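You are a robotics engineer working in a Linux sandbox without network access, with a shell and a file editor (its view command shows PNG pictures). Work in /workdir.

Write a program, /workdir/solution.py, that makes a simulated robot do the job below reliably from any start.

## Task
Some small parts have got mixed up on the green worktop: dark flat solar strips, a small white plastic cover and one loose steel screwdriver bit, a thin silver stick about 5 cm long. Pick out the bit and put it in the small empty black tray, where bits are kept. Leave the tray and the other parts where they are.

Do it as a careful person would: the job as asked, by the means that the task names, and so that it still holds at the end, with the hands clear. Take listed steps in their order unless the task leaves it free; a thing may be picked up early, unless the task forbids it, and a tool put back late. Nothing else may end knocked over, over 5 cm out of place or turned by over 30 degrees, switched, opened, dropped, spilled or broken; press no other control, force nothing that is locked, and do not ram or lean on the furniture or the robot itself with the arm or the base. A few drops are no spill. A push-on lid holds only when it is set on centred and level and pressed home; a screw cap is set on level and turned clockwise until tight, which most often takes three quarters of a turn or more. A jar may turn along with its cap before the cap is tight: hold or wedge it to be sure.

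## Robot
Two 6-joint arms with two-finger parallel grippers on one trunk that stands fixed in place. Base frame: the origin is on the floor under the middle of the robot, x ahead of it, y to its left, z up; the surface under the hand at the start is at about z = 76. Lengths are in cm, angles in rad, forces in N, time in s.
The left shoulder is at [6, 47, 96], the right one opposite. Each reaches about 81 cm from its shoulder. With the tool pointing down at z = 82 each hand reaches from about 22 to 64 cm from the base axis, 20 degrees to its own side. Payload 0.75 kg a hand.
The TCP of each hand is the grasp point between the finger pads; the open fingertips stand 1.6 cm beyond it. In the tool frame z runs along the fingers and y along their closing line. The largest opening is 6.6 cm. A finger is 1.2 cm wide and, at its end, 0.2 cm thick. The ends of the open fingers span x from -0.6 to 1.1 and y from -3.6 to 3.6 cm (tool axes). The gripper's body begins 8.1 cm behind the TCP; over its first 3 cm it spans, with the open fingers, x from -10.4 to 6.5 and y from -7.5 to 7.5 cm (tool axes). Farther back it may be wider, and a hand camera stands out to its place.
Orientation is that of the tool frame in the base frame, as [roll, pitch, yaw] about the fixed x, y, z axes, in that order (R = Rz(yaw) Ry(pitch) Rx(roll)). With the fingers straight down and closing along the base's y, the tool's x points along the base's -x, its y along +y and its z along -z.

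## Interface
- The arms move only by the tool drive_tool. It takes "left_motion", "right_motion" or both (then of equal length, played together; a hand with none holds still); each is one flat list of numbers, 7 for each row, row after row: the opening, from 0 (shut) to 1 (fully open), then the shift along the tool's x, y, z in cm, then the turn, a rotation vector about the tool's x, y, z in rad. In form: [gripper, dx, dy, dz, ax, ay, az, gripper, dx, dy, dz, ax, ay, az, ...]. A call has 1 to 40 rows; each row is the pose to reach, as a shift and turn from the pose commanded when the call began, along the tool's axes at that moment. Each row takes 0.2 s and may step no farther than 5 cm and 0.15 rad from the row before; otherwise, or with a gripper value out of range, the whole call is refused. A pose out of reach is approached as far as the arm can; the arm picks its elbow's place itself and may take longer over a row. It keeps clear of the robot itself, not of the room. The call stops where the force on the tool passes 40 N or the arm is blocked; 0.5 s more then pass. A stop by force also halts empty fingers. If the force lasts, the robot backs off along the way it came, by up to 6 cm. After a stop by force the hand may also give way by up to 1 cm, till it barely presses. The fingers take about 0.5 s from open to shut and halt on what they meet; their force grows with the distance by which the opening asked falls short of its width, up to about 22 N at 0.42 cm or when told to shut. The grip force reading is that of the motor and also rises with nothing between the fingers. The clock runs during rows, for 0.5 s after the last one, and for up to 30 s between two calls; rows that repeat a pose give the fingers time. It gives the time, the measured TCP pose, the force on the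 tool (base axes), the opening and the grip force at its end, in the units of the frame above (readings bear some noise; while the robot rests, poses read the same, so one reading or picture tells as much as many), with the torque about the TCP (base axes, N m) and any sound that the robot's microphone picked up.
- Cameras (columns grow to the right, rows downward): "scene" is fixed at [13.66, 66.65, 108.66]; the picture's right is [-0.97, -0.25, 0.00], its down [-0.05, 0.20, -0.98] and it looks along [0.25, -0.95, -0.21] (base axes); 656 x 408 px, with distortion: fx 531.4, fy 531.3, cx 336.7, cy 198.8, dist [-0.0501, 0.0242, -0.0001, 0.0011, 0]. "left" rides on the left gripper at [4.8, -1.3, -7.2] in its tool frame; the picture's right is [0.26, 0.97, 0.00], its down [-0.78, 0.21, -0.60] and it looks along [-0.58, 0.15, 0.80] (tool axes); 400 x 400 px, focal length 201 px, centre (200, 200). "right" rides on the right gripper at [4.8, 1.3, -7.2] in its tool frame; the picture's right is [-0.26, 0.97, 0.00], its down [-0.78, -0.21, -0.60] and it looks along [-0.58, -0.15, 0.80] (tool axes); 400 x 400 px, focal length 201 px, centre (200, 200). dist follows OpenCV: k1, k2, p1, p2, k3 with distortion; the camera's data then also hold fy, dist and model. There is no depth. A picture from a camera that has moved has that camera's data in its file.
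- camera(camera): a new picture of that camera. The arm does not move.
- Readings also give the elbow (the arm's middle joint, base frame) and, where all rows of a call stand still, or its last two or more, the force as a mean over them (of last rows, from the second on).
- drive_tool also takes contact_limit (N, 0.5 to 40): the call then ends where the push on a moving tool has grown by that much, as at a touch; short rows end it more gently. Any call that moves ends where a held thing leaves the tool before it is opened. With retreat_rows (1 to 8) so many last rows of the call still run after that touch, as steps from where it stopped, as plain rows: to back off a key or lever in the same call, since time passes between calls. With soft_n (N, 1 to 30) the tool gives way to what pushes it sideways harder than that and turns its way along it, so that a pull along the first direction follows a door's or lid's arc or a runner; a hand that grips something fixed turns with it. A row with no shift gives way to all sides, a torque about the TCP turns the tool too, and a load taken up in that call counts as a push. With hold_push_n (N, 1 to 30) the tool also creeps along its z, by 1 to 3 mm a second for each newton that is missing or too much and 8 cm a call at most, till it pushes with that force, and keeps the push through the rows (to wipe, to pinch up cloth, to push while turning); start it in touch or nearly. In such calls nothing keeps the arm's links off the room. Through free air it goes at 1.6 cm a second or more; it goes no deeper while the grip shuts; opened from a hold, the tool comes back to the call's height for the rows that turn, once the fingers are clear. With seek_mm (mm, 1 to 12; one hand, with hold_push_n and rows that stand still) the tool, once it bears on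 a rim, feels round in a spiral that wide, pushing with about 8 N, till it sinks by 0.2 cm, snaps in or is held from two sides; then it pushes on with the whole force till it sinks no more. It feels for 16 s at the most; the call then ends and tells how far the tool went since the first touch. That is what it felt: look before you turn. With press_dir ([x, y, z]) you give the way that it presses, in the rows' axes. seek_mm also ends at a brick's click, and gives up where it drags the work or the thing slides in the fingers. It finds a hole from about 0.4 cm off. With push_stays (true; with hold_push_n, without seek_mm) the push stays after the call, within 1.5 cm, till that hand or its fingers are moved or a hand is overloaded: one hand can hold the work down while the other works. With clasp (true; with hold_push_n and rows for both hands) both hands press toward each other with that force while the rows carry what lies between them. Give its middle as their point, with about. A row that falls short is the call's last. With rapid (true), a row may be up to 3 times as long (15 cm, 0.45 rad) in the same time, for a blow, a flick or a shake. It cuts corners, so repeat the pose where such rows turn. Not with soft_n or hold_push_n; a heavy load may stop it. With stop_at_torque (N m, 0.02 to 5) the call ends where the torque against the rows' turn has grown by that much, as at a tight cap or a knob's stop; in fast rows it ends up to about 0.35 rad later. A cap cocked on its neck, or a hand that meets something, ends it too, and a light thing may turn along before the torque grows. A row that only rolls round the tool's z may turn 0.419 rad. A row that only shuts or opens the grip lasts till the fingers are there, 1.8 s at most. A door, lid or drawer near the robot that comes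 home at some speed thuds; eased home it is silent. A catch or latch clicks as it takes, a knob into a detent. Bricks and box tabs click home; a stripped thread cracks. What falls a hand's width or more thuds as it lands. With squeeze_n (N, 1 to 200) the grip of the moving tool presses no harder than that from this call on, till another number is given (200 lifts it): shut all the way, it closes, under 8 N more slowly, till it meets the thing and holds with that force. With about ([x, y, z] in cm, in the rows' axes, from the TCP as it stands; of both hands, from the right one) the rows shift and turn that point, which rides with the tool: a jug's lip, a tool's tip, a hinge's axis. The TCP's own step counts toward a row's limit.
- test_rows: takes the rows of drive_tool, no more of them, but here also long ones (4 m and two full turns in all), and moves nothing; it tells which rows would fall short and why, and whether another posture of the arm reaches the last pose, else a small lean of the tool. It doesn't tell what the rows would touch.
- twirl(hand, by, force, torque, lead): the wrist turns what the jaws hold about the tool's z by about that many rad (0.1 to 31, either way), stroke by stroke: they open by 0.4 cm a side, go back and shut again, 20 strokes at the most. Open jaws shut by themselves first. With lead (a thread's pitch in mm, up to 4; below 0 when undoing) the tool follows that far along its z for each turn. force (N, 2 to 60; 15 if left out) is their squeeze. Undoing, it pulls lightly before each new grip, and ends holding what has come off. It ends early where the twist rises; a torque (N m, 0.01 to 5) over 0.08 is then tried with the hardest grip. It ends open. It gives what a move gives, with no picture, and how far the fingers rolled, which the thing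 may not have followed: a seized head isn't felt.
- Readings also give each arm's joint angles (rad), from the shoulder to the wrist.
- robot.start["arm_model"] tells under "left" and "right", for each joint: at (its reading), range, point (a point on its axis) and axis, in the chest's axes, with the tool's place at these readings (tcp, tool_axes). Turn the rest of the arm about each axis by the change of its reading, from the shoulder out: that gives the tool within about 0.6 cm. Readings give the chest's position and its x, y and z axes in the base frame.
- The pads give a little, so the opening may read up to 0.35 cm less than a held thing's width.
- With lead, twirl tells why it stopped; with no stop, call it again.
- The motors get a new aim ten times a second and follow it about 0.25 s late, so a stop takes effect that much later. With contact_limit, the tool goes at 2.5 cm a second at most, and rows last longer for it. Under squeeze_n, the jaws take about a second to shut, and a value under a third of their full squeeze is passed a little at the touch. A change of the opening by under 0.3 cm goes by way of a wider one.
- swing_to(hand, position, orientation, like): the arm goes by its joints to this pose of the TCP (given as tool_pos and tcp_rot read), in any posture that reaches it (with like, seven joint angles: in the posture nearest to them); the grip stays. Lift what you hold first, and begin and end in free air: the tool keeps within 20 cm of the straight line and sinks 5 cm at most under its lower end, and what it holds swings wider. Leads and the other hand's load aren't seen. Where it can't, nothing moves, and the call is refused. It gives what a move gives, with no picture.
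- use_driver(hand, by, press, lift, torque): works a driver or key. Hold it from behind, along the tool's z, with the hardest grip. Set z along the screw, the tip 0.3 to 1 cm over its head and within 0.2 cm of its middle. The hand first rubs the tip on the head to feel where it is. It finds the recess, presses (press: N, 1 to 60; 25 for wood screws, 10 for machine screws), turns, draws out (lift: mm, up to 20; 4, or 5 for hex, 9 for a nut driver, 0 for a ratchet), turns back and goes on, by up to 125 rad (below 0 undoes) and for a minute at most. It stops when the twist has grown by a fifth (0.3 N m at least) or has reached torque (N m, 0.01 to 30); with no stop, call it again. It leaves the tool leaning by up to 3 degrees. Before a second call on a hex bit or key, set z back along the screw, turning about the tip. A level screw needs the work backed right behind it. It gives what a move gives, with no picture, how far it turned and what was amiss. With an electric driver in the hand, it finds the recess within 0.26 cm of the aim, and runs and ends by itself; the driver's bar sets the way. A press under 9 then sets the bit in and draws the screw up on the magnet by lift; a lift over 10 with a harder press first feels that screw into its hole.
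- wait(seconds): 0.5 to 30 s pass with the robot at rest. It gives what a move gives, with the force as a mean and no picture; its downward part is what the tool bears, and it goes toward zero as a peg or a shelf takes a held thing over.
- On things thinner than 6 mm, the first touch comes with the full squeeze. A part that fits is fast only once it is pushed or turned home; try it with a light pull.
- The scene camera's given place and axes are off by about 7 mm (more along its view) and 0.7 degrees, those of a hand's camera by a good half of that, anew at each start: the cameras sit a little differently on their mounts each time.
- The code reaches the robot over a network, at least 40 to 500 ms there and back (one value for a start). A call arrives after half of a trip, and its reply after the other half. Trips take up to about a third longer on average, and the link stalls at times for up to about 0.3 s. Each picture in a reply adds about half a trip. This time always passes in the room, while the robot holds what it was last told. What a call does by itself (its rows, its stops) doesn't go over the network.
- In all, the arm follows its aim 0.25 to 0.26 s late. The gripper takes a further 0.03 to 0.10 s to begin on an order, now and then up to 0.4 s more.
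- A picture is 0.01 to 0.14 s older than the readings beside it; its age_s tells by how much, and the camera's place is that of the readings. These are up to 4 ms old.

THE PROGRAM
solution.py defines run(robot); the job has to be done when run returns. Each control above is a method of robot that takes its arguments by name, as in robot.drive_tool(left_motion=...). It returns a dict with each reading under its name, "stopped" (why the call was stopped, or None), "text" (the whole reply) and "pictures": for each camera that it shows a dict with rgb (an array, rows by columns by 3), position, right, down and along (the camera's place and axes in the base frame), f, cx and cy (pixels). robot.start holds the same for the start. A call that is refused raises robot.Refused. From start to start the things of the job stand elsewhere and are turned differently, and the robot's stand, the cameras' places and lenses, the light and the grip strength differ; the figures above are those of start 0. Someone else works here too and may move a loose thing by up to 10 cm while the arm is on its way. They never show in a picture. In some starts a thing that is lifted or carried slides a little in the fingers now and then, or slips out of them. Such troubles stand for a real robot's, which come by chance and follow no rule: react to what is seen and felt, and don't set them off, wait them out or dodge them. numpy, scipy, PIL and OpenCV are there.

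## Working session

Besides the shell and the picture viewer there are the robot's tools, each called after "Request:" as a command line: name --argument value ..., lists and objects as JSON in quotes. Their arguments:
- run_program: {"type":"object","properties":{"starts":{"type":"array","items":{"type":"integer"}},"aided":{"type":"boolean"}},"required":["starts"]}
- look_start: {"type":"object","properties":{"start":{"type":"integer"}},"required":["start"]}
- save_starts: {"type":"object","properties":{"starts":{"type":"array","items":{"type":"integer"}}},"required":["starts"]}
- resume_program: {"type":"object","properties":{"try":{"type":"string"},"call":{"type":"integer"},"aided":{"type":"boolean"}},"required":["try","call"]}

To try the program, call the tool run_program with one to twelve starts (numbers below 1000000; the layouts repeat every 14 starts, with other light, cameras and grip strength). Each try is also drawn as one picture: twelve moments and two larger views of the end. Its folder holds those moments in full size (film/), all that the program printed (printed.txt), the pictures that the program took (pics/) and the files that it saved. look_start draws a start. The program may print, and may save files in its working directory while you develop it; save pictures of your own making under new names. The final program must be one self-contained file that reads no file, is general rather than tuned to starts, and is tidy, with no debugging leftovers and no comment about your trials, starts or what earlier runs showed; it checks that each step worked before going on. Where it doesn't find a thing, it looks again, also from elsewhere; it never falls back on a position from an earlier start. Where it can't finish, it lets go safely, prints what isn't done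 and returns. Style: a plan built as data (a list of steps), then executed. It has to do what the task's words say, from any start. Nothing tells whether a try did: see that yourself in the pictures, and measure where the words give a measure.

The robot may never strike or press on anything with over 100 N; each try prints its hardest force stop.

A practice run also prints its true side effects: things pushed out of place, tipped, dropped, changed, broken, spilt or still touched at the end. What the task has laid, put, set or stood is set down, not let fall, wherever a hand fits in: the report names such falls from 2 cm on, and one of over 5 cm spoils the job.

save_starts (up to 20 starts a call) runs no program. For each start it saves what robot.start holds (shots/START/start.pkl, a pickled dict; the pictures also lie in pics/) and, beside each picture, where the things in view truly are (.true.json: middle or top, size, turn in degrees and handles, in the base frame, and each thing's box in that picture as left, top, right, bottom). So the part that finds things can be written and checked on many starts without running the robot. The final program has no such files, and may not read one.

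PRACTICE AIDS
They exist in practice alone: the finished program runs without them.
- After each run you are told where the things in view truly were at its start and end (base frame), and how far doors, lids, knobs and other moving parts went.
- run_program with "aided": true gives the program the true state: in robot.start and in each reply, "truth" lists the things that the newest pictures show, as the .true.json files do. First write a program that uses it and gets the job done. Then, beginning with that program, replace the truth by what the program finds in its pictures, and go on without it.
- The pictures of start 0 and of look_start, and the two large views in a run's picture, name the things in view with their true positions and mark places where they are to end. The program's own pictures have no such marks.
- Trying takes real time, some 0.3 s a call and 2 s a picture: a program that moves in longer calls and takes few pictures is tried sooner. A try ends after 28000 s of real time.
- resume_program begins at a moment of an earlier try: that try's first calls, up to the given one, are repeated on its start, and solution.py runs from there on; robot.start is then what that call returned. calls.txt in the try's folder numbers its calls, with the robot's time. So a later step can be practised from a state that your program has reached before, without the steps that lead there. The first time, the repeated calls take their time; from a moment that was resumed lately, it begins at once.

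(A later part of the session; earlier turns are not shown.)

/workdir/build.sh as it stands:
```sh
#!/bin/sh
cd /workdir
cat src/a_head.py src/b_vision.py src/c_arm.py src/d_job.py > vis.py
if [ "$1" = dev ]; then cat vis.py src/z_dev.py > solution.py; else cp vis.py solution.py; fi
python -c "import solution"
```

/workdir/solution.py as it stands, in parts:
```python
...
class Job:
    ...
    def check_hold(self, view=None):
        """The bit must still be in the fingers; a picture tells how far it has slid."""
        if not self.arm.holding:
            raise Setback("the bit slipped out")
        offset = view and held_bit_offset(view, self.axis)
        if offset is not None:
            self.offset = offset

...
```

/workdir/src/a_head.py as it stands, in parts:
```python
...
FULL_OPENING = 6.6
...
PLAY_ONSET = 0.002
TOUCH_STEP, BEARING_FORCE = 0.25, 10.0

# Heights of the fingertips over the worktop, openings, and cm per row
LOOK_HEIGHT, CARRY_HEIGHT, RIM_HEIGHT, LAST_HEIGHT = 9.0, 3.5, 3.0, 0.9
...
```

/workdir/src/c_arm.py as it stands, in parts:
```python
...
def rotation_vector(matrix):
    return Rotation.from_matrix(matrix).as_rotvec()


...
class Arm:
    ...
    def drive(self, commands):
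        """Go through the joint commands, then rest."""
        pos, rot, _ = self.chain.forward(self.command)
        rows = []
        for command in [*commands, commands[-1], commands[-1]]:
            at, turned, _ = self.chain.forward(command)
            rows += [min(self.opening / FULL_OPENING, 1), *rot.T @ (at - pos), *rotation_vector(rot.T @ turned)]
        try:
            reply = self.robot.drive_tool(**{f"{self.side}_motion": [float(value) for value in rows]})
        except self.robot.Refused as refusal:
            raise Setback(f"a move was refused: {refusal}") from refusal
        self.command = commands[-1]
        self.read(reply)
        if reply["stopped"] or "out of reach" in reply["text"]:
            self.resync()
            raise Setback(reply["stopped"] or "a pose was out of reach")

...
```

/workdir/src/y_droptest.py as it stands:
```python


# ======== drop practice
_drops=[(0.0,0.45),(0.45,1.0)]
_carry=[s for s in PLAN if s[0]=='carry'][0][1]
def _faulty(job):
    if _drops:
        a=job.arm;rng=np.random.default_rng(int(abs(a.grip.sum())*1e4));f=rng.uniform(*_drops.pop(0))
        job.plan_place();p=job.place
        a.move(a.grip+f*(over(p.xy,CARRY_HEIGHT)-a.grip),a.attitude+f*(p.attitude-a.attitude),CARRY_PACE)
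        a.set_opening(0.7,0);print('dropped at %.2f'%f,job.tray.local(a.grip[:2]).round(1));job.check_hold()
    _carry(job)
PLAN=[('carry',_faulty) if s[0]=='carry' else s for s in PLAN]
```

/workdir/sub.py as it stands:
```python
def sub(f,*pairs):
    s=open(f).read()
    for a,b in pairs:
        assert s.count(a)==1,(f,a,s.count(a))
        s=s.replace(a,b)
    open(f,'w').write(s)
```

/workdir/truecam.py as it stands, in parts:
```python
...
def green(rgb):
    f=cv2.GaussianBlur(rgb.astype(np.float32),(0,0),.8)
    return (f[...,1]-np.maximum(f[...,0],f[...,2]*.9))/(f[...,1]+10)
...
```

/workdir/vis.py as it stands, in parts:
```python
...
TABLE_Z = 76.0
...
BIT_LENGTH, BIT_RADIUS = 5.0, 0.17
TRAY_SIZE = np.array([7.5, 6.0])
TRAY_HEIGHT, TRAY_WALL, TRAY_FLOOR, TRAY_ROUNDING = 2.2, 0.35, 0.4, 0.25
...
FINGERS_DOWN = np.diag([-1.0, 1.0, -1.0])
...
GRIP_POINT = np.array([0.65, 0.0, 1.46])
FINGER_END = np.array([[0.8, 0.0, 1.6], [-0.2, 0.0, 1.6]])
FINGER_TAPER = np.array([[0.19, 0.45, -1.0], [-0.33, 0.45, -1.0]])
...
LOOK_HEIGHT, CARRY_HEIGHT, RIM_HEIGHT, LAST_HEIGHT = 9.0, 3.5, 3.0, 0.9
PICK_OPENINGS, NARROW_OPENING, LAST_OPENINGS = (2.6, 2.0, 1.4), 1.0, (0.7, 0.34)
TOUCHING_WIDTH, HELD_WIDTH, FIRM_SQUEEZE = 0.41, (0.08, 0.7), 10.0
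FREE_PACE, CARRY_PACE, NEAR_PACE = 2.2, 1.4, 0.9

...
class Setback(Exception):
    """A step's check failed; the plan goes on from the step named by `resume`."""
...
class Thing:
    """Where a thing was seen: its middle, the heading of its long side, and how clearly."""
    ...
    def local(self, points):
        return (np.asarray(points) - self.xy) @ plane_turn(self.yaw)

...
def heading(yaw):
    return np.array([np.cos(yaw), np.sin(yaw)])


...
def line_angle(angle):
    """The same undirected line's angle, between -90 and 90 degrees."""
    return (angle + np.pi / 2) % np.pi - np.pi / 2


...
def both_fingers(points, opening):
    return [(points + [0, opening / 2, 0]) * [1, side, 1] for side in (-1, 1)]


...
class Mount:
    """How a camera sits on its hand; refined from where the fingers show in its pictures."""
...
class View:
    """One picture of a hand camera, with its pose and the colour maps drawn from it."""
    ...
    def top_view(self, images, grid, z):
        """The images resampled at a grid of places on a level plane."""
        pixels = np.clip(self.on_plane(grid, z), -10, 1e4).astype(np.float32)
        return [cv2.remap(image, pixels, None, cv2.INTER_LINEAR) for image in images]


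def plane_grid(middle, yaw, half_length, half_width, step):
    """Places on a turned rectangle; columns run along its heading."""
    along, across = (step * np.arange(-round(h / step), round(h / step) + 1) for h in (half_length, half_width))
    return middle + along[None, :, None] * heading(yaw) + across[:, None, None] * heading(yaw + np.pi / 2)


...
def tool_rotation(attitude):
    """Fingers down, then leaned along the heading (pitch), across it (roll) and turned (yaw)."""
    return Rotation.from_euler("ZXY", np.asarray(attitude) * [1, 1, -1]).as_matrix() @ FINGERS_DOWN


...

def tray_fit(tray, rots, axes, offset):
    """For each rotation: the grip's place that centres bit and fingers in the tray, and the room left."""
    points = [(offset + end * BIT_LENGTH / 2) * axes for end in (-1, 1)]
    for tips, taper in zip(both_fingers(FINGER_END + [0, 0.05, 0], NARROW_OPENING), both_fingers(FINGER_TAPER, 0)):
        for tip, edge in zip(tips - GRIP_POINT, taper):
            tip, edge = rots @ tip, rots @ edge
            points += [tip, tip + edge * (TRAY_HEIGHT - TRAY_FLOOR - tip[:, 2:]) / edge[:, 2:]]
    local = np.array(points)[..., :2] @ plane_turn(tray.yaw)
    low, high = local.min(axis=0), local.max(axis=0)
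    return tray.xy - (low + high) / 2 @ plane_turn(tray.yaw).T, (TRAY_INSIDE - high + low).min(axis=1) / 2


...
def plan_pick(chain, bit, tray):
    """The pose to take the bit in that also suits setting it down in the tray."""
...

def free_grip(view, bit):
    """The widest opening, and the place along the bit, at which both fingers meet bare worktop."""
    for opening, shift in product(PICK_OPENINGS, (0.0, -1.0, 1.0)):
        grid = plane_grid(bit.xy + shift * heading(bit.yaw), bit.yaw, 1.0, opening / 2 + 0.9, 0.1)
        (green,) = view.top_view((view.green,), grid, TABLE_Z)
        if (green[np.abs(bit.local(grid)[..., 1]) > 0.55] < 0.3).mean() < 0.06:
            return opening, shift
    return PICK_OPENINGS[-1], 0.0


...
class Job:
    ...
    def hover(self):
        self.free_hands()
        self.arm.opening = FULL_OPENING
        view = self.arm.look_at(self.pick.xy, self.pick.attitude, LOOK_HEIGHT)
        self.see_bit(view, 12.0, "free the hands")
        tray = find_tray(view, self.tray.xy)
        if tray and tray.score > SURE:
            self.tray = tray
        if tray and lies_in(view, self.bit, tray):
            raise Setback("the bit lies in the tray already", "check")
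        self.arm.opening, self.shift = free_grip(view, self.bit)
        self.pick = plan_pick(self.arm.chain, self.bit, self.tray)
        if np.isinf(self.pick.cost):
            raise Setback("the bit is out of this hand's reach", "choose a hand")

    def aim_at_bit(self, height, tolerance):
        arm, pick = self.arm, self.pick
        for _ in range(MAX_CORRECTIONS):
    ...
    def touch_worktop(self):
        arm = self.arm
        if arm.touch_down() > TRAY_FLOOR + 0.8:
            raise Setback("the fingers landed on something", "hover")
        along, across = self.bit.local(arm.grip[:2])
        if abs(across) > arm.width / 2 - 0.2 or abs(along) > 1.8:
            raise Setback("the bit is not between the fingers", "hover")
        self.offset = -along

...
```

View /workdir/pics/both.png

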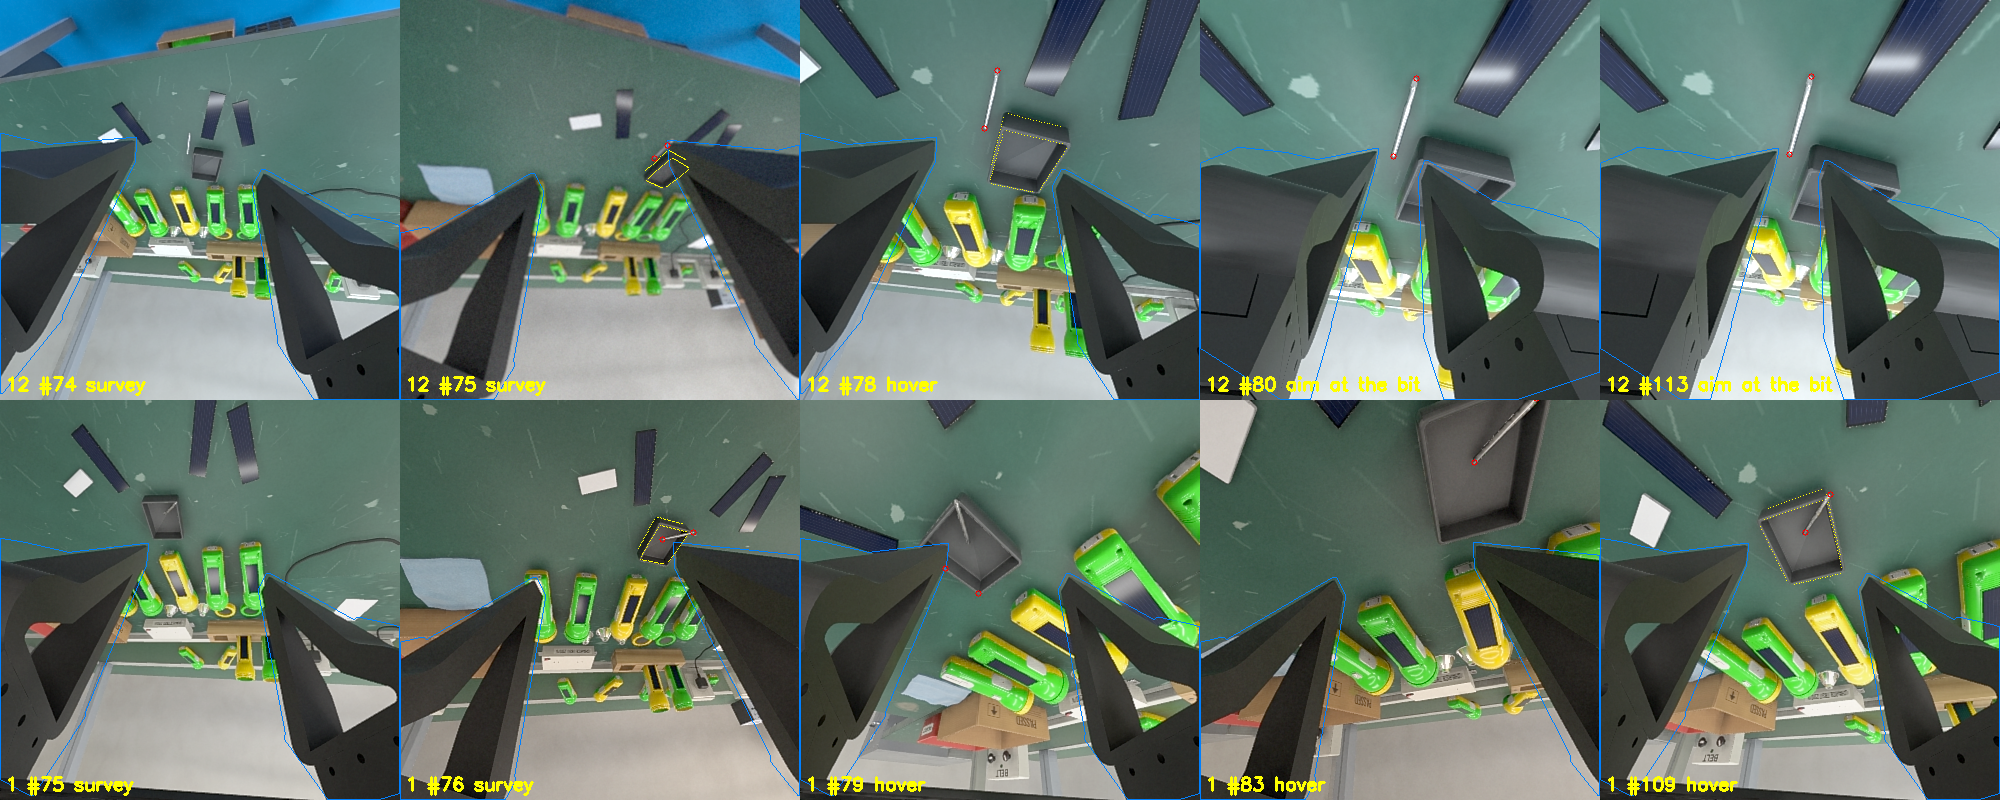

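```bash
cd /workdir && python - <<'E'
from sub import sub
sub('src/a_head.py',("PICK_OPENINGS, NARROW_OPENING, LAST_OPENINGS = (2.6, 2.0, 1.4), 1.0, (0.7, 0.34)\n",
 "PICK_OPENINGS, NARROW_OPENING, LAST_OPENINGS = (2.6, 2.0, 1.4), 1.0, (0.7, 0.34)\nGRIP_SHIFTS = (0.0, -0.8, 0.8, -1.5, 1.5)\n"))
sub('src/c_arm.py',('''def tray_fit(tray, rots, axes, offset):
    """For each rotation: the grip's place that centres bit and fingers in the tray, and the room left."""
    points = [(offset + end * BIT_LENGTH / 2) * axes for end in (-1, 1)]
    for tips, taper in zip(both_fingers(FINGER_END + [0, 0.05, 0], NARROW_OPENING), both_fingers(FINGER_TAPER, 0)):
        for tip, edge in zip(tips - GRIP_POINT, taper):
            tip, edge = rots @ tip, rots @ edge
            points += [tip, tip + edge * (TRAY_HEIGHT - TRAY_FLOOR - tip[:, 2:]) / edge[:, 2:]]
''','''def finger_corners(rots, opening, rise):
    """The fingers' outer corners at their tips and `rise` over the grip point, measured from that point."""
    corners = []
    for tips, taper in zip(both_fingers(FINGER_END + [0, 0.05, 0], opening), both_fingers(FINGER_TAPER, 0)):
        for tip, edge in zip(tips - GRIP_POINT, taper):
            tip, edge = rots @ tip, rots @ edge
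            corners += [tip, tip + edge * (rise - tip[..., 2:]) / edge[..., 2:]]
    return corners


def tray_fit(tray, rots, axes, offset):
    """For each rotation: the grip's place that centres bit and fingers in the tray, and the room left."""
    points = [(offset + end * BIT_LENGTH / 2) * axes for end in (-1, 1)]
    points += finger_corners(rots, NARROW_OPENING, TRAY_HEIGHT - TRAY_FLOOR)
'''))
sub('src/d_job.py',('''def free_grip(view, bit):
    """The widest opening, and the place along the bit, at which both fingers meet bare worktop."""
    for opening, shift in product(PICK_OPENINGS, (0.0, -1.0, 1.0)):
        grid = plane_grid(bit.xy + shift * heading(bit.yaw), bit.yaw, 1.0, opening / 2 + 0.9, 0.1)
        (green,) = view.top_view((view.green,), grid, TABLE_Z)
        if (green[np.abs(bit.local(grid)[..., 1]) > 0.55] < 0.3).mean() < 0.06:
            return opening, shift
    return PICK_OPENINGS[-1], 0.0
''','''def free_grip(view, bit, tray, rot):
    """The opening, and the place along the bit, at which the fingers meet bare worktop and spare the tray."""
    hindrance = {}
    for opening, shift in product(PICK_OPENINGS, GRIP_SHIFTS):
        xy = bit.xy + shift * heading(bit.yaw)
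        grid = plane_grid(xy, bit.yaw, 1.0, opening / 2 + 0.9, 0.1)
        (green,) = view.top_view((view.green,), grid, TABLE_Z)
        covered = (green[np.abs(bit.local(grid)[..., 1]) > 0.55] < 0.3).mean()
        corners = tray.local(xy + np.array(finger_corners(rot, opening, TRAY_HEIGHT))[:, :2])
        room = (np.abs(corners + corners[:, None]) / 2 - TRAY_SIZE / 2).max(axis=-1).min()
        hindrance[opening, shift] = max(covered - 0.06, 0) + 0.3 * max(0.6 - room, 0)
    return min(hindrance, key=hindrance.get)
'''),
('''        self.arm.opening, self.shift = free_grip(view, self.bit)
        self.pick = plan_pick(self.arm.chain, self.bit, self.tray)
        if np.isinf(self.pick.cost):
            raise Setback("the bit is out of this hand's reach", "choose a hand")
''','''        self.pick = plan_pick(self.arm.chain, self.bit, self.tray)
        if np.isinf(self.pick.cost):
            raise Setback("the bit is out of this hand's reach", "choose a hand")
        self.bit.yaw = self.pick.attitude[0]
        self.arm.opening, self.shift = free_grip(view, self.bit, self.tray, tool_rotation(self.pick.attitude))
'''),("abs(along) > 1.8:","abs(along) > BIT_LENGTH / 2 - 0.4:"))
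E
./build.sh dev && python - <<'E'
import pickle,glob,numpy as np,collections
from vis import *
C=collections.Counter()
for run in sorted(glob.glob('runs/01[12]_*')+glob.glob('runs/023_*')):
    L=pickle.load(open(run+'/log.pkl','rb'));out=[]
    for i,e in enumerate(L):
        if e['call']=='camera' and e['step']=='hover':
            d={n:Thing(**t) for n,t in e.get('det',[]) if t}
            if 'find_bit' in d and 'find_tray' in d:
                h=e['side'];m=Mount(h);m.place=e['mount'];v=View(e['r']['pictures'][h],m,e['width'])
                att=Rotation.from_matrix(v.tool_rot@FINGERS_DOWN).as_euler("ZXY")*[1,1,-1]
                b=d['find_bit'];b.yaw=att[0]+line_angle(b.yaw-att[0])
                out.append(free_grip(v,b,d['find_tray'],tool_rotation([b.yaw,att[1],att[2]])))
    if set(out)!={(2.6,0.0)}:print(run,out)
E
```

```text
runs/011_start8 []
runs/012_start20 []
runs/012_start22 []
runs/023_start1 [(2.6, 0.0), (2.6, 0.0), (2.6, -1.5), (2.6, -1.5)]
runs/023_start12 [(2.6, 0.0), (2.6, 0.0), (2.6, -1.5), (2.6, -1.5), (2.6, -1.5), (2.6, -0.8), (2.6, -0.8)]
runs/023_start9 [(2.6, 0.0), (2.6, 0.0), (2.6, -1.5)]
```

```bash
cd /workdir && python - <<'E'
from sub import sub
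sub('src/y_droptest.py',("_drops=[(0.0,0.45),(0.45,1.0)]","_drops=[(0.3,0.62)]"),
("job.check_hold()\n","globals()['GRIP_SHIFTS']=tuple(rng.choice([-1,1])*np.array([1.5,-1.5,.8,-.8,0]));print(GRIP_SHIFTS[0]);job.check_hold()\n"))
E
./build.sh dev && cat src/y_droptest.py >> solution.py
```

```text
(no output)
```

Request:
run_program --starts '[12,2,5,7,10,13]'

```text
start 12: the program ran to its end; ended at 77 s after 59 calls; force stops 0; side effects: bit box is still touched; picture: runs/024_start12/film.png
truly, at the start (base frame, cm): spare bit middle [43.5, 2.0, 76.2], turned -90.0 degrees; bit box middle [52.1, 7.1, 77.1], turned 164.0 degrees; solar panel middle [44.0, 15.0, 76.1], turned 10.0 degrees; solar panel middle [42.0, -5.5, 76.1], turned 15.0 degrees; solar panel middle [42.0, 9.5, 76.1], turned -20.0 degrees; plug cover middle [44.0, -11.5, 76.2], turned -70.0 degrees; unscrewed torch middle [68.0, 16.0, 78.3], turned -86.0 degrees; unscrewed torch middle [68.0, 7.5, 78.3], turned -94.0 degrees; green-ringed torch middle [68.5, -11.5, 78.3], turned -92.0 degrees; unscrewed torch middle [68.0, -1.0, 78.3], turned -89.0 degrees; yellow-ringed torch middle [68.5, -20.0, 78.3], turned 93.0 degrees
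truly, at the end (base frame, cm): spare bit middle [49.4, 4.1, 76.2], turned 73.0 degrees; bit box middle [52.3, 6.8, 77.1], turned 164.0 degrees; solar panel middle [42.0, 9.5, 76.1], turned -20.0 degrees; solar panel middle [44.0, 15.0, 76.1], turned 10.0 degrees; solar panel middle [42.0, -5.5, 76.1], turned 15.0 degrees; plug cover middle [44.0, -11.5, 76.2], turned -70.0 degrees; unscrewed torch middle [68.0, 7.5, 78.3], turned -94.0 degrees; unscrewed torch middle [68.0, -1.0, 78.3], turned -89.0 degrees; unscrewed torch middle [68.0, 16.0, 78.3], turned -86.0 degrees; green-ringed torch middle [68.5, -11.5, 78.3], turned -92.0 degrees; yellow-ringed torch plug slider middle [62.2, -20.3, 78.9], slid to 0.0 (shut 0.0, open 1.6); yellow-ringed torch middle [68.5, -20.0, 78.3], turned 93.0 degrees; reflector middle [82.8, 1.5, 77.3], turned 68.0 degrees; lens ring middle [83.5, 15.5, 76.7], turned -90.0 degrees; lens ring middle [76.5, -19.6, 79.1], turned 93.0 degrees; wiping cloth middle [65.8, -36.5, 76.1], its own corners [[58.8, -29.9, 76.1], [59.6, -42.5, 76.3], [72.0, -42.8, 76.4], [71.4, -30.2, 76.2]], 100% lying open
truly, parts that move: yellow-ringed torch switch slides from 0 (shut) to 5 (open) mm: -0 at the start, -0 to -0 on the way, -0 at the end; yellow-ringed torch plug slider slides from 0 (shut) to 16 (open) mm: 0 at the start, 0 to 0 on the way, 0 at the end
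dropped at 0.56 [-2.9 -3.5]
-1.5
carry: the bit slipped out
straddle the bit: the hand bears on something
free the hands: a move was refused: row 1 steps farther than a row can; nothing moved
free the hands: a move was refused: row 1 steps farther than a row can; nothing moved
free the hands: a move was refused: row 1 steps farther than a row can; nothing moved
free the hands: a move was refused: row 1 steps farther than a row can; nothing moved
free the hands: a move was refused: row 1 steps farther than a row can; nothing moved
free the hands: a move was refused: row 1 steps farther than a row can; nothing moved
free the hands: a move was refused: row 1 steps farther than a row can; nothing moved
free the hands: a move was refused: row 1 steps farther than a row can; nothing moved
free the hands: a move was refused: row 1 steps farther than a row can; nothing moved
free the hands: a move was refused: row 1 steps farther than a row can; nothing moved
free the hands: a move was refused: row 1 steps farther than a row can; nothing moved
free the hands: a move was refused: row 1 steps farther than a row can; nothing moved
free the hands: a move was refused: row 1 steps farther than a row can; nothing moved
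free the hands: a move was refused: row 1 steps farther than a row can; nothing moved
free the hands: a move was refused: row 1 steps farther than a row can; nothing moved
free the hands: a move was refused: row 1 steps farther than a row can; nothing moved
free the hands: a move was refused: row 1 steps farther than a row can; nothing moved
free the hands: a move was refused: row 1 steps farther than a row can; nothing moved
free the hands: a move was refused: row 1 steps farther than a row can; nothing moved
Not done: the bit has not been seen lying in the tray.

start 2: the program ran to its end; ended at 131 s after 81 calls; force stops 0; side effects: none; picture: runs/024_start2/film.png
truly, at the start (base frame, cm): spare bit middle [38.5, -3.0, 76.2], turned -90.0 degrees; bit box middle [46.5, -7.7, 77.1], turned 105.0 degrees; solar panel middle [37.0, 4.5, 76.1], turned -20.0 degrees; solar panel middle [39.0, 10.0, 76.1], turned 10.0 degrees; solar panel middle [37.0, -10.5, 76.1], turned 15.0 degrees; plug cover middle [39.0, -16.5, 76.2], turned -70.0 degrees; unscrewed torch middle [63.0, 2.5, 78.3], turned -94.0 degrees; unscrewed torch middle [63.0, 11.0, 78.3], turned -86.0 degrees; unscrewed torch middle [63.0, -6.0, 78.3], turned -89.0 degrees; green-ringed torch middle [63.5, -16.5, 78.3], turned -92.0 degrees; yellow-ringed torch plug slider middle [57.2, -25.3, 78.9], slid to 0.0 (shut 0.0, open 1.6)
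truly, at the end (base frame, cm): spare bit middle [50.8, -1.3, 76.6], turned 22.0 degrees; bit box middle [49.5, -1.7, 77.1], turned 107.0 degrees; plug cover middle [39.0, -16.5, 76.2], turned -70.0 degrees; solar panel middle [39.0, 10.0, 76.1], turned 10.0 degrees; solar panel middle [37.0, -10.5, 76.1], turned 15.0 degrees; yellow-ringed torch plug slider middle [57.2, -25.3, 78.9], slid to 0.0 (shut 0.0, open 1.6); solar panel middle [37.0, 4.5, 76.1], turned -20.0 degrees; yellow-ringed torch middle [63.5, -25.0, 78.3], turned 93.0 degrees; yellow-ringed torch switch middle [65.7, -24.9, 80.4], slid to -0.0 (shut 0.0, open 0.5); green-ringed torch middle [63.5, -16.5, 78.3], turned -92.0 degrees; wiping cloth middle [60.8, -41.5, 76.1], its own corners [[53.8, -34.9, 76.1], [54.6, -47.5, 76.3], [67.0, -47.8, 76.4], [66.4, -35.2, 76.2]], 100% lying open; unscrewed torch middle [63.0, 11.0, 78.3], turned -86.0 degrees; unscrewed torch middle [63.0, -6.0, 78.3], turned -89.0 degrees; unscrewed torch middle [63.0, 2.5, 78.3], turned -94.0 degrees; lens ring middle [71.5, -24.6, 79.1], turned 93.0 degrees
truly, parts that move: yellow-ringed torch plug slider slides from 0 (shut) to 16 (open) mm: 0 at the start, 0 to 0 on the way, 0 at the end; yellow-ringed torch switch slides from 0 (shut) to 5 (open) mm: -0 at the start, -0 to -0 on the way, -0 at the end; torch plug slider slides from 0 (shut) to 16 (open) mm: 0 at the start, 0 to 0 on the way, 0 at the end
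dropped at 0.33 [-4.5 -4.2]
-1.5
carry: the bit slipped out
Done: the bit lies in the tray.

start 5: the program ran to its end; ended at 140 s after 76 calls; force stops 0; side effects: none; picture: runs/024_start5/film.png
truly, at the start (base frame, cm): spare bit middle [38.5, -3.0, 76.2], turned -90.0 degrees; bit box middle [47.1, -3.0, 77.1], turned -127.0 degrees; solar panel middle [39.0, 10.0, 76.1], turned 10.0 degrees; solar panel middle [37.0, 4.5, 76.1], turned -20.0 degrees; plug cover middle [39.0, -16.5, 76.2], turned -70.0 degrees; solar panel middle [37.0, -10.5, 76.1], turned 15.0 degrees; unscrewed torch middle [63.0, 11.0, 78.3], turned -86.0 degrees; unscrewed torch middle [63.0, 2.5, 78.3], turned -94.0 degrees; unscrewed torch middle [63.0, -6.0, 78.3], turned -89.0 degrees; green-ringed torch middle [63.5, -16.5, 78.3], turned -92.0 degrees; yellow-ringed torch middle [63.5, -25.0, 78.3], turned 93.0 degrees
truly, at the end (base frame, cm): spare bit middle [46.9, -1.9, 76.6], turned -20.0 degrees; bit box middle [47.2, -2.9, 77.1], turned -128.0 degrees; plug cover middle [39.0, -16.5, 76.2], turned -70.0 degrees; solar panel middle [39.0, 10.0, 76.1], turned 10.0 degrees; solar panel middle [37.0, -10.5, 76.1], turned 15.0 degrees; yellow-ringed torch plug slider middle [57.2, -25.3, 78.9], slid to 0.0 (shut 0.0, open 1.6); solar panel middle [37.0, 4.5, 76.1], turned -20.0 degrees; yellow-ringed torch middle [63.5, -25.0, 78.3], turned 93.0 degrees; yellow-ringed torch switch middle [65.7, -24.9, 80.4], slid to -0.0 (shut 0.0, open 0.5); green-ringed torch middle [63.5, -16.5, 78.3], turned -92.0 degrees; wiping cloth middle [60.8, -41.5, 76.1], its own corners [[53.8, -34.9, 76.1], [54.6, -47.5, 76.3], [67.0, -47.8, 76.4], [66.4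, -35.2, 76.2]], 100% lying open; unscrewed torch middle [63.0, 11.0, 78.3], turned -86.0 degrees; unscrewed torch middle [63.0, -6.0, 78.3], turned -89.0 degrees; lens ring middle [71.5, -24.6, 79.1], turned 93.0 degrees; unscrewed torch middle [63.0, 2.5, 78.3], turned -94.0 degrees
truly, parts that move: yellow-ringed torch plug slider slides from 0 (shut) to 16 (open) mm: 0 at the start, 0 to 0 on the way, 0 at the end; torch plug slider slides from 0 (shut) to 16 (open) mm: 0 at the start, 0 to 0 on the way, 0 at the end; yellow-ringed torch switch slides from 0 (shut) to 5 (open) mm: -0 at the start, -0 to -0 on the way, -0 at the end
dropped at 0.49 [-2.5  3.1]
1.5
carry: the bit slipped out
Done: the bit lies in the tray.

start 7: the program ran to its end; ended at 118 s after 73 calls; force stops 0; side effects: none; picture: runs/024_start7/film.png
truly, at the start (base frame, cm): spare bit middle [33.5, 2.0, 76.2], turned -90.0 degrees; bit box middle [43.4, 14.0, 77.1], turned -16.0 degrees; solar panel middle [32.0, -5.5, 76.1], turned 15.0 degrees; plug cover middle [34.0, -11.5, 76.2], turned -70.0 degrees; solar panel middle [32.0, 9.5, 76.1], turned -20.0 degrees; solar panel middle [34.0, 15.0, 76.1], turned 10.0 degrees; unscrewed torch middle [58.0, -1.0, 78.3], turned -89.0 degrees; yellow-ringed torch plug slider middle [52.2, -20.3, 78.9], slid to 0.0 (shut 0.0, open 1.6); green-ringed torch middle [58.5, -11.5, 78.3], turned -92.0 degrees; unscrewed torch middle [58.0, 7.5, 78.3], turned -94.0 degrees; unscrewed torch middle [58.0, 16.0, 78.3], turned -86.0 degrees; yellow-ringed torch middle [58.5, -20.0, 78.3], turned 93.0 degrees; yellow-ringed torch switch middle [60.7, -19.9, 80.4], slid to -0.0 (shut 0.0, open 0.5); lens ring middle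 [66.5, -11.7, 79.1], turned -92.0 degrees; lens ring middle [66.5, -19.6, 79.1], turned 93.0 degrees; reflector middle [71.2, -3.7, 77.3], turned 67.0 degrees
truly, at the end (base frame, cm): spare bit middle [42.5, 13.7, 76.6], turned -73.0 degrees; bit box middle [43.3, 14.0, 77.1], turned -16.0 degrees; solar panel middle [34.0, 15.0, 76.1], turned 10.0 degrees; yellow-ringed torch plug slider middle [52.2, -20.3, 78.9], slid to 0.0 (shut 0.0, open 1.6); plug cover middle [34.0, -11.5, 76.2], turned -70.0 degrees; solar panel middle [32.0, 9.5, 76.1], turned -20.0 degrees; wiping cloth middle [55.8, -36.5, 76.1], its own corners [[48.7, -29.9, 76.1], [49.6, -42.5, 76.3], [62.0, -42.8, 76.4], [61.3, -30.2, 76.2]], 100% lying open; yellow-ringed torch middle [58.5, -20.0, 78.3], turned 93.0 degrees; solar panel middle [32.0, -5.5, 76.1], turned 15.0 degrees; yellow-ringed torch switch middle [60.7, -19.9, 80.4], slid to -0.0 (shut 0.0, open 0.5); unscrewed torch middle [58.0, 16.0, 78.3], turned -86.0 degrees; green-ringed torch middle [58.5, -11.5, 78.3], turned -92.0 degrees; unscrewed torch middle [58.0, 7.5, 78.3], turned -94.0 degrees; lens ring middle [66.5, -19.6, 79.1], turned 93.0 degrees; unscrewed torch middle [58.0, -1.0, 78.3], turned -89.0 degrees; screwdriver cord middle [66.8, 39.9, 76.6]
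truly, parts that move: yellow-ringed torch plug slider slides from 0 (shut) to 16 (open) mm: 0 at the start, 0 to 0 on the way, 0 at the end; yellow-ringed torch switch slides from 0 (shut) to 5 (open) mm: -0 at the start, -0 to -0 on the way, -0 at the end; torch plug slider slides from 0 (shut) to 16 (open) mm: 0 at the start, 0 to 0 on the way, 0 at the end
dropped at 0.36 [-3.5 -9.2]
-1.5
carry: the bit slipped out
Done: the bit lies in the tray.

start 10: the program ran to its end; ended at 126 s after 78 calls; force stops 0; side effects: none; picture: runs/024_start10/film.png
truly, at the start (base frame, cm): spare bit middle [33.5, -3.0, 76.2], turned -90.0 degrees; bit box middle [43.0, 0.7, 77.1], turned -178.0 degrees; solar panel middle [32.0, -10.5, 76.1], turned 15.0 degrees; plug cover middle [34.0, -16.5, 76.2], turned -70.0 degrees; solar panel middle [34.0, 10.0, 76.1], turned 10.0 degrees; solar panel middle [32.0, 4.5, 76.1], turned -20.0 degrees; yellow-ringed torch plug slider middle [52.2, -25.3, 78.9], slid to 0.0 (shut 0.0, open 1.6); unscrewed torch middle [58.0, -6.0, 78.3], turned -89.0 degrees; green-ringed torch middle [58.5, -16.5, 78.3], turned -92.0 degrees; unscrewed torch middle [58.0, 2.5, 78.3], turned -94.0 degrees; yellow-ringed torch middle [58.5, -25.0, 78.3], turned 93.0 degrees; unscrewed torch middle [58.0, 11.0, 78.3], turned -86.0 degrees; lens ring middle [66.5, -16.7, 79.1], turned -92.0 degrees; lens ring middle [66.5, -24.6, 79.1], turned 93.0 degrees
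truly, at the end (base frame, cm): spare bit middle [42.7, 0.9, 76.6], turned -111.0 degrees; bit box middle [43.0, 0.2, 77.1], turned -177.0 degrees; plug cover middle [34.0, -16.5, 76.2], turned -70.0 degrees; yellow-ringed torch plug slider middle [52.2, -25.3, 78.9], slid to 0.0 (shut 0.0, open 1.6); solar panel middle [32.0, -10.5, 76.1], turned 15.0 degrees; solar panel middle [34.0, 10.0, 76.1], turned 10.0 degrees; yellow-ringed torch middle [58.5, -25.0, 78.3], turned 93.0 degrees; yellow-ringed torch switch middle [60.7, -24.9, 80.4], slid to -0.0 (shut 0.0, open 0.5); green-ringed torch middle [58.5, -16.5, 78.3], turned -92.0 degrees; wiping cloth middle [55.7, -41.5, 76.1], its own corners [[48.7, -34.9, 76.1], [49.6, -47.5, 76.3], [62.0, -47.8, 76.4], [61.3, -35.2, 76.2]], 100% lying open; solar panel middle [32.0, 4.5, 76.1], turned -20.0 degrees; unscrewed torch middle [58.0, 11.0, 78.3], turned -86.0 degrees; lens ring middle [66.5, -24.6, 79.1], turned 93.0 degrees; unscrewed torch middle [58.0, -6.0, 78.3], turned -89.0 degrees; lens ring middle [66.5, -16.7, 79.1], turned -92.0 degrees; screwdriver cord middle [66.8, 34.9, 76.6]
truly, parts that move: yellow-ringed torch plug slider slides from 0 (shut) to 16 (open) mm: 0 at the start, 0 to 0 on the way, 0 at the end; torch plug slider slides from 0 (shut) to 16 (open) mm: 0 at the start, 0 to 0 on the way, 0 at the end; yellow-ringed torch switch slides from 0 (shut) to 5 (open) mm: -0 at the start, -0 to -0 on the way, -0 at the end
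dropped at 0.41 [-5.8 -1.5]
1.5
carry: the bit slipped out
Done: the bit lies in the tray.

start 13: the program ran to its end; ended at 129 s after 80 calls; force stops 0; side effects: none; picture: runs/024_start13/film.png
truly, at the start (base frame, cm): spare bit middle [38.5, 2.0, 76.2], turned -90.0 degrees; bit box middle [47.3, 5.9, 77.1], turned 92.0 degrees; solar panel middle [37.0, -5.5, 76.1], turned 15.0 degrees; plug cover middle [39.0, -11.5, 76.2], turned -70.0 degrees; solar panel middle [39.0, 15.0, 76.1], turned 10.0 degrees; solar panel middle [37.0, 9.5, 76.1], turned -20.0 degrees; unscrewed torch middle [63.0, 16.0, 78.3], turned -86.0 degrees; green-ringed torch middle [63.5, -11.5, 78.3], turned -92.0 degrees; unscrewed torch middle [63.0, -1.0, 78.3], turned -89.0 degrees
truly, at the end (base frame, cm): spare bit middle [49.3, 12.9, 76.6], turned -160.0 degrees; bit box middle [48.7, 12.6, 77.1], turned 92.0 degrees; solar panel middle [39.0, 15.0, 76.1], turned 10.0 degrees; plug cover middle [39.0, -11.5, 76.2], turned -70.0 degrees; solar panel middle [37.0, 9.5, 76.1], turned -20.0 degrees; yellow-ringed torch plug slider middle [57.2, -20.3, 78.9], slid to 0.0 (shut 0.0, open 1.6); solar panel middle [37.0, -5.5, 76.1], turned 15.0 degrees; wiping cloth middle [60.8, -36.5, 76.1], its own corners [[53.7, -29.9, 76.1], [54.6, -42.5, 76.3], [67.0, -42.8, 76.4], [66.3, -30.2, 76.2]], 100% lying open; yellow-ringed torch middle [63.5, -20.0, 78.3], turned 93.0 degrees; yellow-ringed torch switch middle [65.7, -19.9, 80.4], slid to -0.0 (shut 0.0, open 0.5); unscrewed torch middle [63.0, 16.0, 78.3], turned -86.0 degrees; green-ringed torch middle [63.5, -11.5, 78.3], turned -92.0 degrees; unscrewed torch middle [63.0, 7.5, 78.3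], turned -94.0 degrees; lens ring middle [71.5, -19.6, 79.1], turned 93.0 degrees
truly, parts that move: torch plug slider slides from 0 (shut) to 16 (open) mm: 0 at the start, 0 to 0 on the way, 0 at the end; yellow-ringed torch plug slider slides from 0 (shut) to 16 (open) mm: 0 at the start, 0 to 0 on the way, 0 at the end; yellow-ringed torch switch slides from 0 (shut) to 5 (open) mm: -0 at the start, -0 to -0 on the way, -0 at the end
dropped at 0.61 [-1.4  3.3]
1.5
carry: the bit slipped out
carry: the tray has been moved
Done: the bit lies in the tray.
```

```bash
cd /workdir && grep -n -B3 -A2 "bears on" runs/024_start12/dev.txt | cut -c1-200; python - <<'E'
import pickle,numpy as np
np.set_printoptions(suppress=True,precision=2,linewidth=200)
L=pickle.load(open('/workdir/runs/024_start12/log.pkl','rb'))
e=L[-1];r=e['r'];s=e['side'];print(e['step'],r[s+'_tool_pos'],r[s+'_tcp_rot'],r[s+'_ft_force'],r[s+'_torque'],(e['q']-e['cmd']))
E
python - <<'E'
import sys;sys.path.insert(0,'/workdir')
from sub import sub
sub('/workdir/src/a_head.py',("TOUCH_STEP, BEARING_FORCE = 0.25, 10.0\n","TOUCH_STEP, BEARING_FORCE = 0.25, 10.0\nROW_SHIFT, ROW_TURN = 4.5, 0.13\n"))
sub('/workdir/src/c_arm.py',('''            rows += [min(self.opening / FULL_OPENING, 1), *rot.T @ (at - pos), *rotation_vector(rot.T @ turned)]
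        try:
            reply = self.robot.drive_tool(**{f"{self.side}_motion": [float(value) for value in rows]})
''','''            rows.append(np.append(rot.T @ (at - pos), rotation_vector(rot.T @ turned)))
        parts = int(max(np.linalg.norm(rows[0][:3]) / ROW_SHIFT, np.linalg.norm(rows[0][3:]) / ROW_TURN)) + 1
        rows[:1] = [rows[0] * (k + 1) / parts for k in range(parts)]
        motion = np.insert(rows, 0, min(self.opening / FULL_OPENING, 1), axis=1)
        try:
            reply = self.robot.drive_tool(**{f"{self.side}_motion": motion.ravel().tolist()})
'''),('"""Go through the joint commands, then rest."""','"""Go through the joint commands, then rest. A long way to the first one is split into rows."""'))
E
./build.sh dev && cat src/y_droptest.py >> solution.py; tail -3 runs/024_start12/calls.txt | cut -c1-200
```

```text
84-   move left # 38 t 73.2 [48.22  5.06 79.17] err [ 0.1  -0.04  0.01] att [-0.32  0.    0.35] e [0. 0. 0.] lag [ 2. 21. -9.  4. 11. -4.] play [-1.   1.   0.2 -1.  -1.   1. ] Fz 5.1 w 1.41 d 53.7
85-      find_bit (array([49.57,  4.45]), -18, 's 0.97 L 5.0 z 0.0')
86-straddle the bit
87:  SETBACK the hand bears on something
88-free the hands
89-  SETBACK a move was refused: row 1 steps farther than a row can; nothing moved
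straddle the bit [48.44, 4.8, 79.98] [-3.129, 0.372, 2.836] [0.6, 0.7, 13.8] [0.4, 0.37, 0.09] [-0.01 -0.01  0.    0.   -0.   -0.  ]
38 73.2 s drive_tool
39 73.2 s camera
40 75.0 s drive_tool
```

```bash
cd /workdir && sed -i 's/_drops=\[(0.3,0.62)\]/_drops=[(0.55,0.57)]/' src/y_droptest.py && ./build.sh dev && cat src/y_droptest.py >> solution.py
```

```text
(no output)
```

Request:
run_program --starts '[12,26]'

```text
start 12: the program ran to its end; ended at 129 s after 80 calls; force stops 0; side effects: none; picture: runs/025_start12/film.png
truly, at the start (base frame, cm): spare bit middle [43.5, 2.0, 76.2], turned -90.0 degrees; bit box middle [52.1, 7.1, 77.1], turned 164.0 degrees; solar panel middle [44.0, 15.0, 76.1], turned 10.0 degrees; solar panel middle [42.0, -5.5, 76.1], turned 15.0 degrees; solar panel middle [42.0, 9.5, 76.1], turned -20.0 degrees; plug cover middle [44.0, -11.5, 76.2], turned -70.0 degrees; unscrewed torch middle [68.0, 16.0, 78.3], turned -86.0 degrees; unscrewed torch middle [68.0, 7.5, 78.3], turned -94.0 degrees; green-ringed torch middle [68.5, -11.5, 78.3], turned -92.0 degrees; unscrewed torch middle [68.0, -1.0, 78.3], turned -89.0 degrees; yellow-ringed torch middle [68.5, -20.0, 78.3], turned 93.0 degrees
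truly, at the end (base frame, cm): spare bit middle [53.2, 10.7, 76.6], turned -140.0 degrees; bit box middle [53.4, 9.8, 77.1], turned 163.0 degrees; solar panel middle [44.0, 15.0, 76.1], turned 10.0 degrees; plug cover middle [44.0, -11.5, 76.2], turned -70.0 degrees; solar panel middle [42.0, 9.5, 76.1], turned -20.0 degrees; solar panel middle [42.0, -5.5, 76.1], turned 15.0 degrees; yellow-ringed torch plug slider middle [62.2, -20.3, 78.9], slid to 0.0 (shut 0.0, open 1.6); wiping cloth middle [65.8, -36.5, 76.1], its own corners [[58.8, -29.9, 76.1], [59.6, -42.5, 76.3], [72.0, -42.8, 76.4], [71.4, -30.2, 76.2]], 100% lying open; yellow-ringed torch middle [68.5, -20.0, 78.3], turned 93.0 degrees; yellow-ringed torch switch middle [70.7, -19.9, 80.4], slid to -0.0 (shut 0.0, open 0.5); unscrewed torch middle [68.0, 16.0, 78.3], turned -86.0 degrees; green-ringed torch middle [68.5, -11.5, 78.3], turned -92.0 degrees
truly, parts that move: yellow-ringed torch switch slides from 0 (shut) to 5 (open) mm: -0 at the start, -0 to -0 on the way, -0 at the end; yellow-ringed torch plug slider slides from 0 (shut) to 16 (open) mm: 0 at the start, 0 to 0 on the way, 0 at the end; torch plug slider slides from 0 (shut) to 16 (open) mm: 0 at the start, 0 to 0 on the way, 0 at the end
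dropped at 0.56 [-2.7 -3.2]
-1.5
carry: the bit slipped out
Done: the bit lies in the tray.

start 26: the program ran to its end; ended at 143 s after 94 calls; force stops 0; side effects: none; picture: runs/025_start26/film.png
truly, at the start (base frame, cm): spare bit middle [43.5, 2.0, 76.2], turned -90.0 degrees; bit box middle [52.1, 7.1, 77.1], turned 164.0 degrees; plug cover middle [44.0, -11.5, 76.2], turned -70.0 degrees; solar panel middle [42.0, -5.5, 76.1], turned 15.0 degrees; solar panel middle [42.0, 9.5, 76.1], turned -20.0 degrees; solar panel middle [44.0, 15.0, 76.1], turned 10.0 degrees; yellow-ringed torch plug slider middle [62.2, -20.3, 78.9], slid to 0.0 (shut 0.0, open 1.6); green-ringed torch middle [68.5, -11.5, 78.3], turned -92.0 degrees; yellow-ringed torch middle [68.5, -20.0, 78.3], turned 93.0 degrees; unscrewed torch middle [68.0, -1.0, 78.3], turned -89.0 degrees; yellow-ringed torch switch middle [70.7, -19.9, 80.4], slid to -0.0 (shut 0.0, open 0.5); unscrewed torch middle [68.0, 7.5, 78.3], turned -94.0 degrees
truly, at the end (base frame, cm): spare bit middle [52.8, 6.9, 76.6], turned -108.0 degrees; bit box middle [52.2, 7.2, 77.1], turned 163.0 degrees; solar panel middle [44.0, 15.0, 76.1], turned 10.0 degrees; plug cover middle [44.0, -11.5, 76.2], turned -70.0 degrees; solar panel middle [42.0, 9.5, 76.1], turned -20.0 degrees; solar panel middle [42.0, -5.5, 76.1], turned 15.0 degrees; yellow-ringed torch plug slider middle [62.2, -20.3, 78.9], slid to 0.0 (shut 0.0, open 1.6); wiping cloth middle [65.8, -36.5, 76.1], its own corners [[58.8, -29.9, 76.1], [59.6, -42.5, 76.3], [72.0, -42.8, 76.4], [71.4, -30.2, 76.2]], 100% lying open; yellow-ringed torch middle [68.5, -20.0, 78.3], turned 93.0 degrees; yellow-ringed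 torch switch middle [70.7, -19.9, 80.4], slid to -0.0 (shut 0.0, open 0.5); unscrewed torch middle [68.0, 16.0, 78.3], turned -86.0 degrees; green-ringed torch middle [68.5, -11.5, 78.3], turned -92.0 degrees
truly, parts that move: yellow-ringed torch plug slider slides from 0 (shut) to 16 (open) mm: 0 at the start, 0 to 0 on the way, 0 at the end; yellow-ringed torch switch slides from 0 (shut) to 5 (open) mm: -0 at the start, -0 to -0 on the way, -0 at the end
dropped at 0.57 [-2.3 -3.4]
-1.5
carry: the bit slipped out
straddle the bit: the bit is not where it was
aim at the bit: the bit is not where it was
aim at the bit: the bit is not where it was
Done: the bit lies in the tray.
```

```bash
cd /workdir && grep -v "row h" runs/025_start12/dev.txt | grep -v "^      measure_tray None" | cut -c1-125 | awk '/SETBACK the bit slipped/{f=1} f' | grep -v "measure_tray.*s 0.[3-6]" | head -70
```

```text
(no output)
```

```bash
cd /workdir && grep -v "row h" runs/025_start12/dev.txt | grep "^[a-z]\|find_\|free\|offset\|move" | cut -c1-118 | tail -48; grep "row h" runs/025_start12/dev.txt | tail -32 | awk '{printf "%s/%s ", $3, $(NF-2)}'
```

```text
      offset -0.4800000000000022
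   move left # 29 t 48.4 [49.24  5.02 79.58] err [ 0.01  0.11 -0.13] att [-0.37  0.01  0.38] e [-0.  0.  0.] lag [ 1. 
free the hands
   move left # 32 t 54.4 [49.27  5.14 85.17] err [-0.16  0.1  -0.16] att [-0.37  0.01  0.38] e None lag [  0.  54.  28
survey
   move left # 33 t 57.8 [ 30.5   13.   100.17] err [ 0.05 -0.27  0.97] att [-0.45 -0.01  0.32] e [ 0.   -0.01  0.02] 
   move right # 34 t 61.8 [ 30.5  -13.   100.17] err [ 0.27 -0.08 -0.52] att [ 0.45 -0.01  0.29] e [ 0.   -0.01 -0.01]
      find_bit (array([47.26,  5.61]), -25, 's 0.95 L 5.4 z 0.0')
      find_tray (array([53.86, 10.45]), -17, 's 0.94 L 7.5 z -0.3')
      find_bit None
      find_tray (array([51.67,  9.33]), -21, 's 0.49 L 7.5 z 0.0')
choose a hand
   move right # 37 t 69.6 [ 34.   -29.   100.17] err [-0.19 -0.03  0.44] att [ 1.3  -0.01  0.25] e [ 0.   -0.01  0.  ]
hover
   move left # 38 t 72.8 [45.49  6.43 85.17] err [-0.2   0.34 -0.53] att [-0.43  0.01  0.29] e [-0.    0.01 -0.01] lag
      find_bit (array([47.09,  5.41]), -26, 's 1.00 L 5.1 z 0.0')
      find_tray (array([53.75, 10.18]), -18, 's 0.78 L 7.5 z -0.2')
      free (2.6, np.float64(1.5))
aim at the bit
   move left # 40 t 76.2 [48.44  4.76 79.17] err [-0.13  0.05 -0.44] att [-0.45  0.    0.3 ] e [ 0.  0. -0.] lag [ 4. 
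      find_bit (array([47.15,  5.29]), -26, 's 0.97 L 5.2 z 0.0')
straddle the bit
   move left # 42 t 78.0 [48.5   4.65 77.07] err [0.13 0.06 0.29] att [-0.45  0.    0.3 ] e [ 0.  0. -0.] lag [ 1. 11.
      find_bit (array([47.13,  5.26]), -26, 's 0.95 L 5.2 z 0.0')
touch the worktop
grip
lift
   move left # 60 t 101.7 [49.5   4.23 79.67] err [ 0.12  0.08 -0.56] att [-0.43 -0.01  0.34] e None lag [-1. 65. 11. 
      offset -2.640000000000004
carry
   move left # 62 t 104.8 [54.24 10.08 79.67] err [-0.01 -0.15  0.49] att [-0.84  0.    0.51] e [0.   0.   0.01] lag [
      offset None
      find_tray (array([53.22, 10.25]), -20, 's 0.81 L 7.5 z -0.3')
aim at the tray
   move left # 64 t 106.8 [54.47  9.1  79.17] err [-0.09  0.06  0.05] att [-0.92  0.01  0.42] e [-0.01  0.01  0.  ] la
      offset -2.640000000000004
enter the tray
   move left # 66 t 108.4 [54.51  9.01 77.47] err [-0.04 -0.17 -0.06] att [-0.9  -0.01  0.42] e [ 0.01 -0.01 -0.  ] la
      offset -2.520000000000004
set down
   move left # 76 t 121.8 [54.9   8.52 85.17] err [ 0.02  0.09 -0.34] att [-0.91  0.01  0.43] e None lag [ 1. 62. 11. 
check
   move left # 77 t 123.3 [51.6  12.31 85.17] err [ 0.06 -0.01  0.27] att [-0.91  0.01  0.45] e [-0.    0.    0.01] la
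      find_tray (array([53.23, 10.23]), -20, 's 0.97 L 7.5 z -0.3')
      find_bit (array([53.33, 10.77]), -52, 's 0.87 L 4.8 z 0.1')
withdraw
   move left # 79 t 127.4 [ 34.    29.   100.17] err [ 0.17 -0.    0.73] att [-1.3   0.01  0.25] e [0.   0.01 0.  ] la
   move right # 80 t 128.6 [ 34.   -29.   100.17] err [ 0.14  0.06 -0.4 ] att [1.29 0.   0.25] e [-0.01  0.   -0.  ] l
0.18/7.63 0.18/8.69 0.19/-0.28 0.20/-0.14 0.23/0.15 3.31/0.1 3.30/0.18 1.02/4.97 0.90/5.21 0.62/5.22 0.47/5.41 0.10/5.25 0.03/10.65 0.04/9.79 0.07/5.24 0.06/3.68 0.04/3.41 0.02/3.43 0.02/11.1 0.02/8.96 0.02/5.94 0.01/5.32 0.01/5.68 0.87/4.82 0.81/5.61 0.58/5.98 0.58/6.26 0.39/6.14 0.25/7.8 0.28/1.3 0.29/0.69 23.60/5.78 
```

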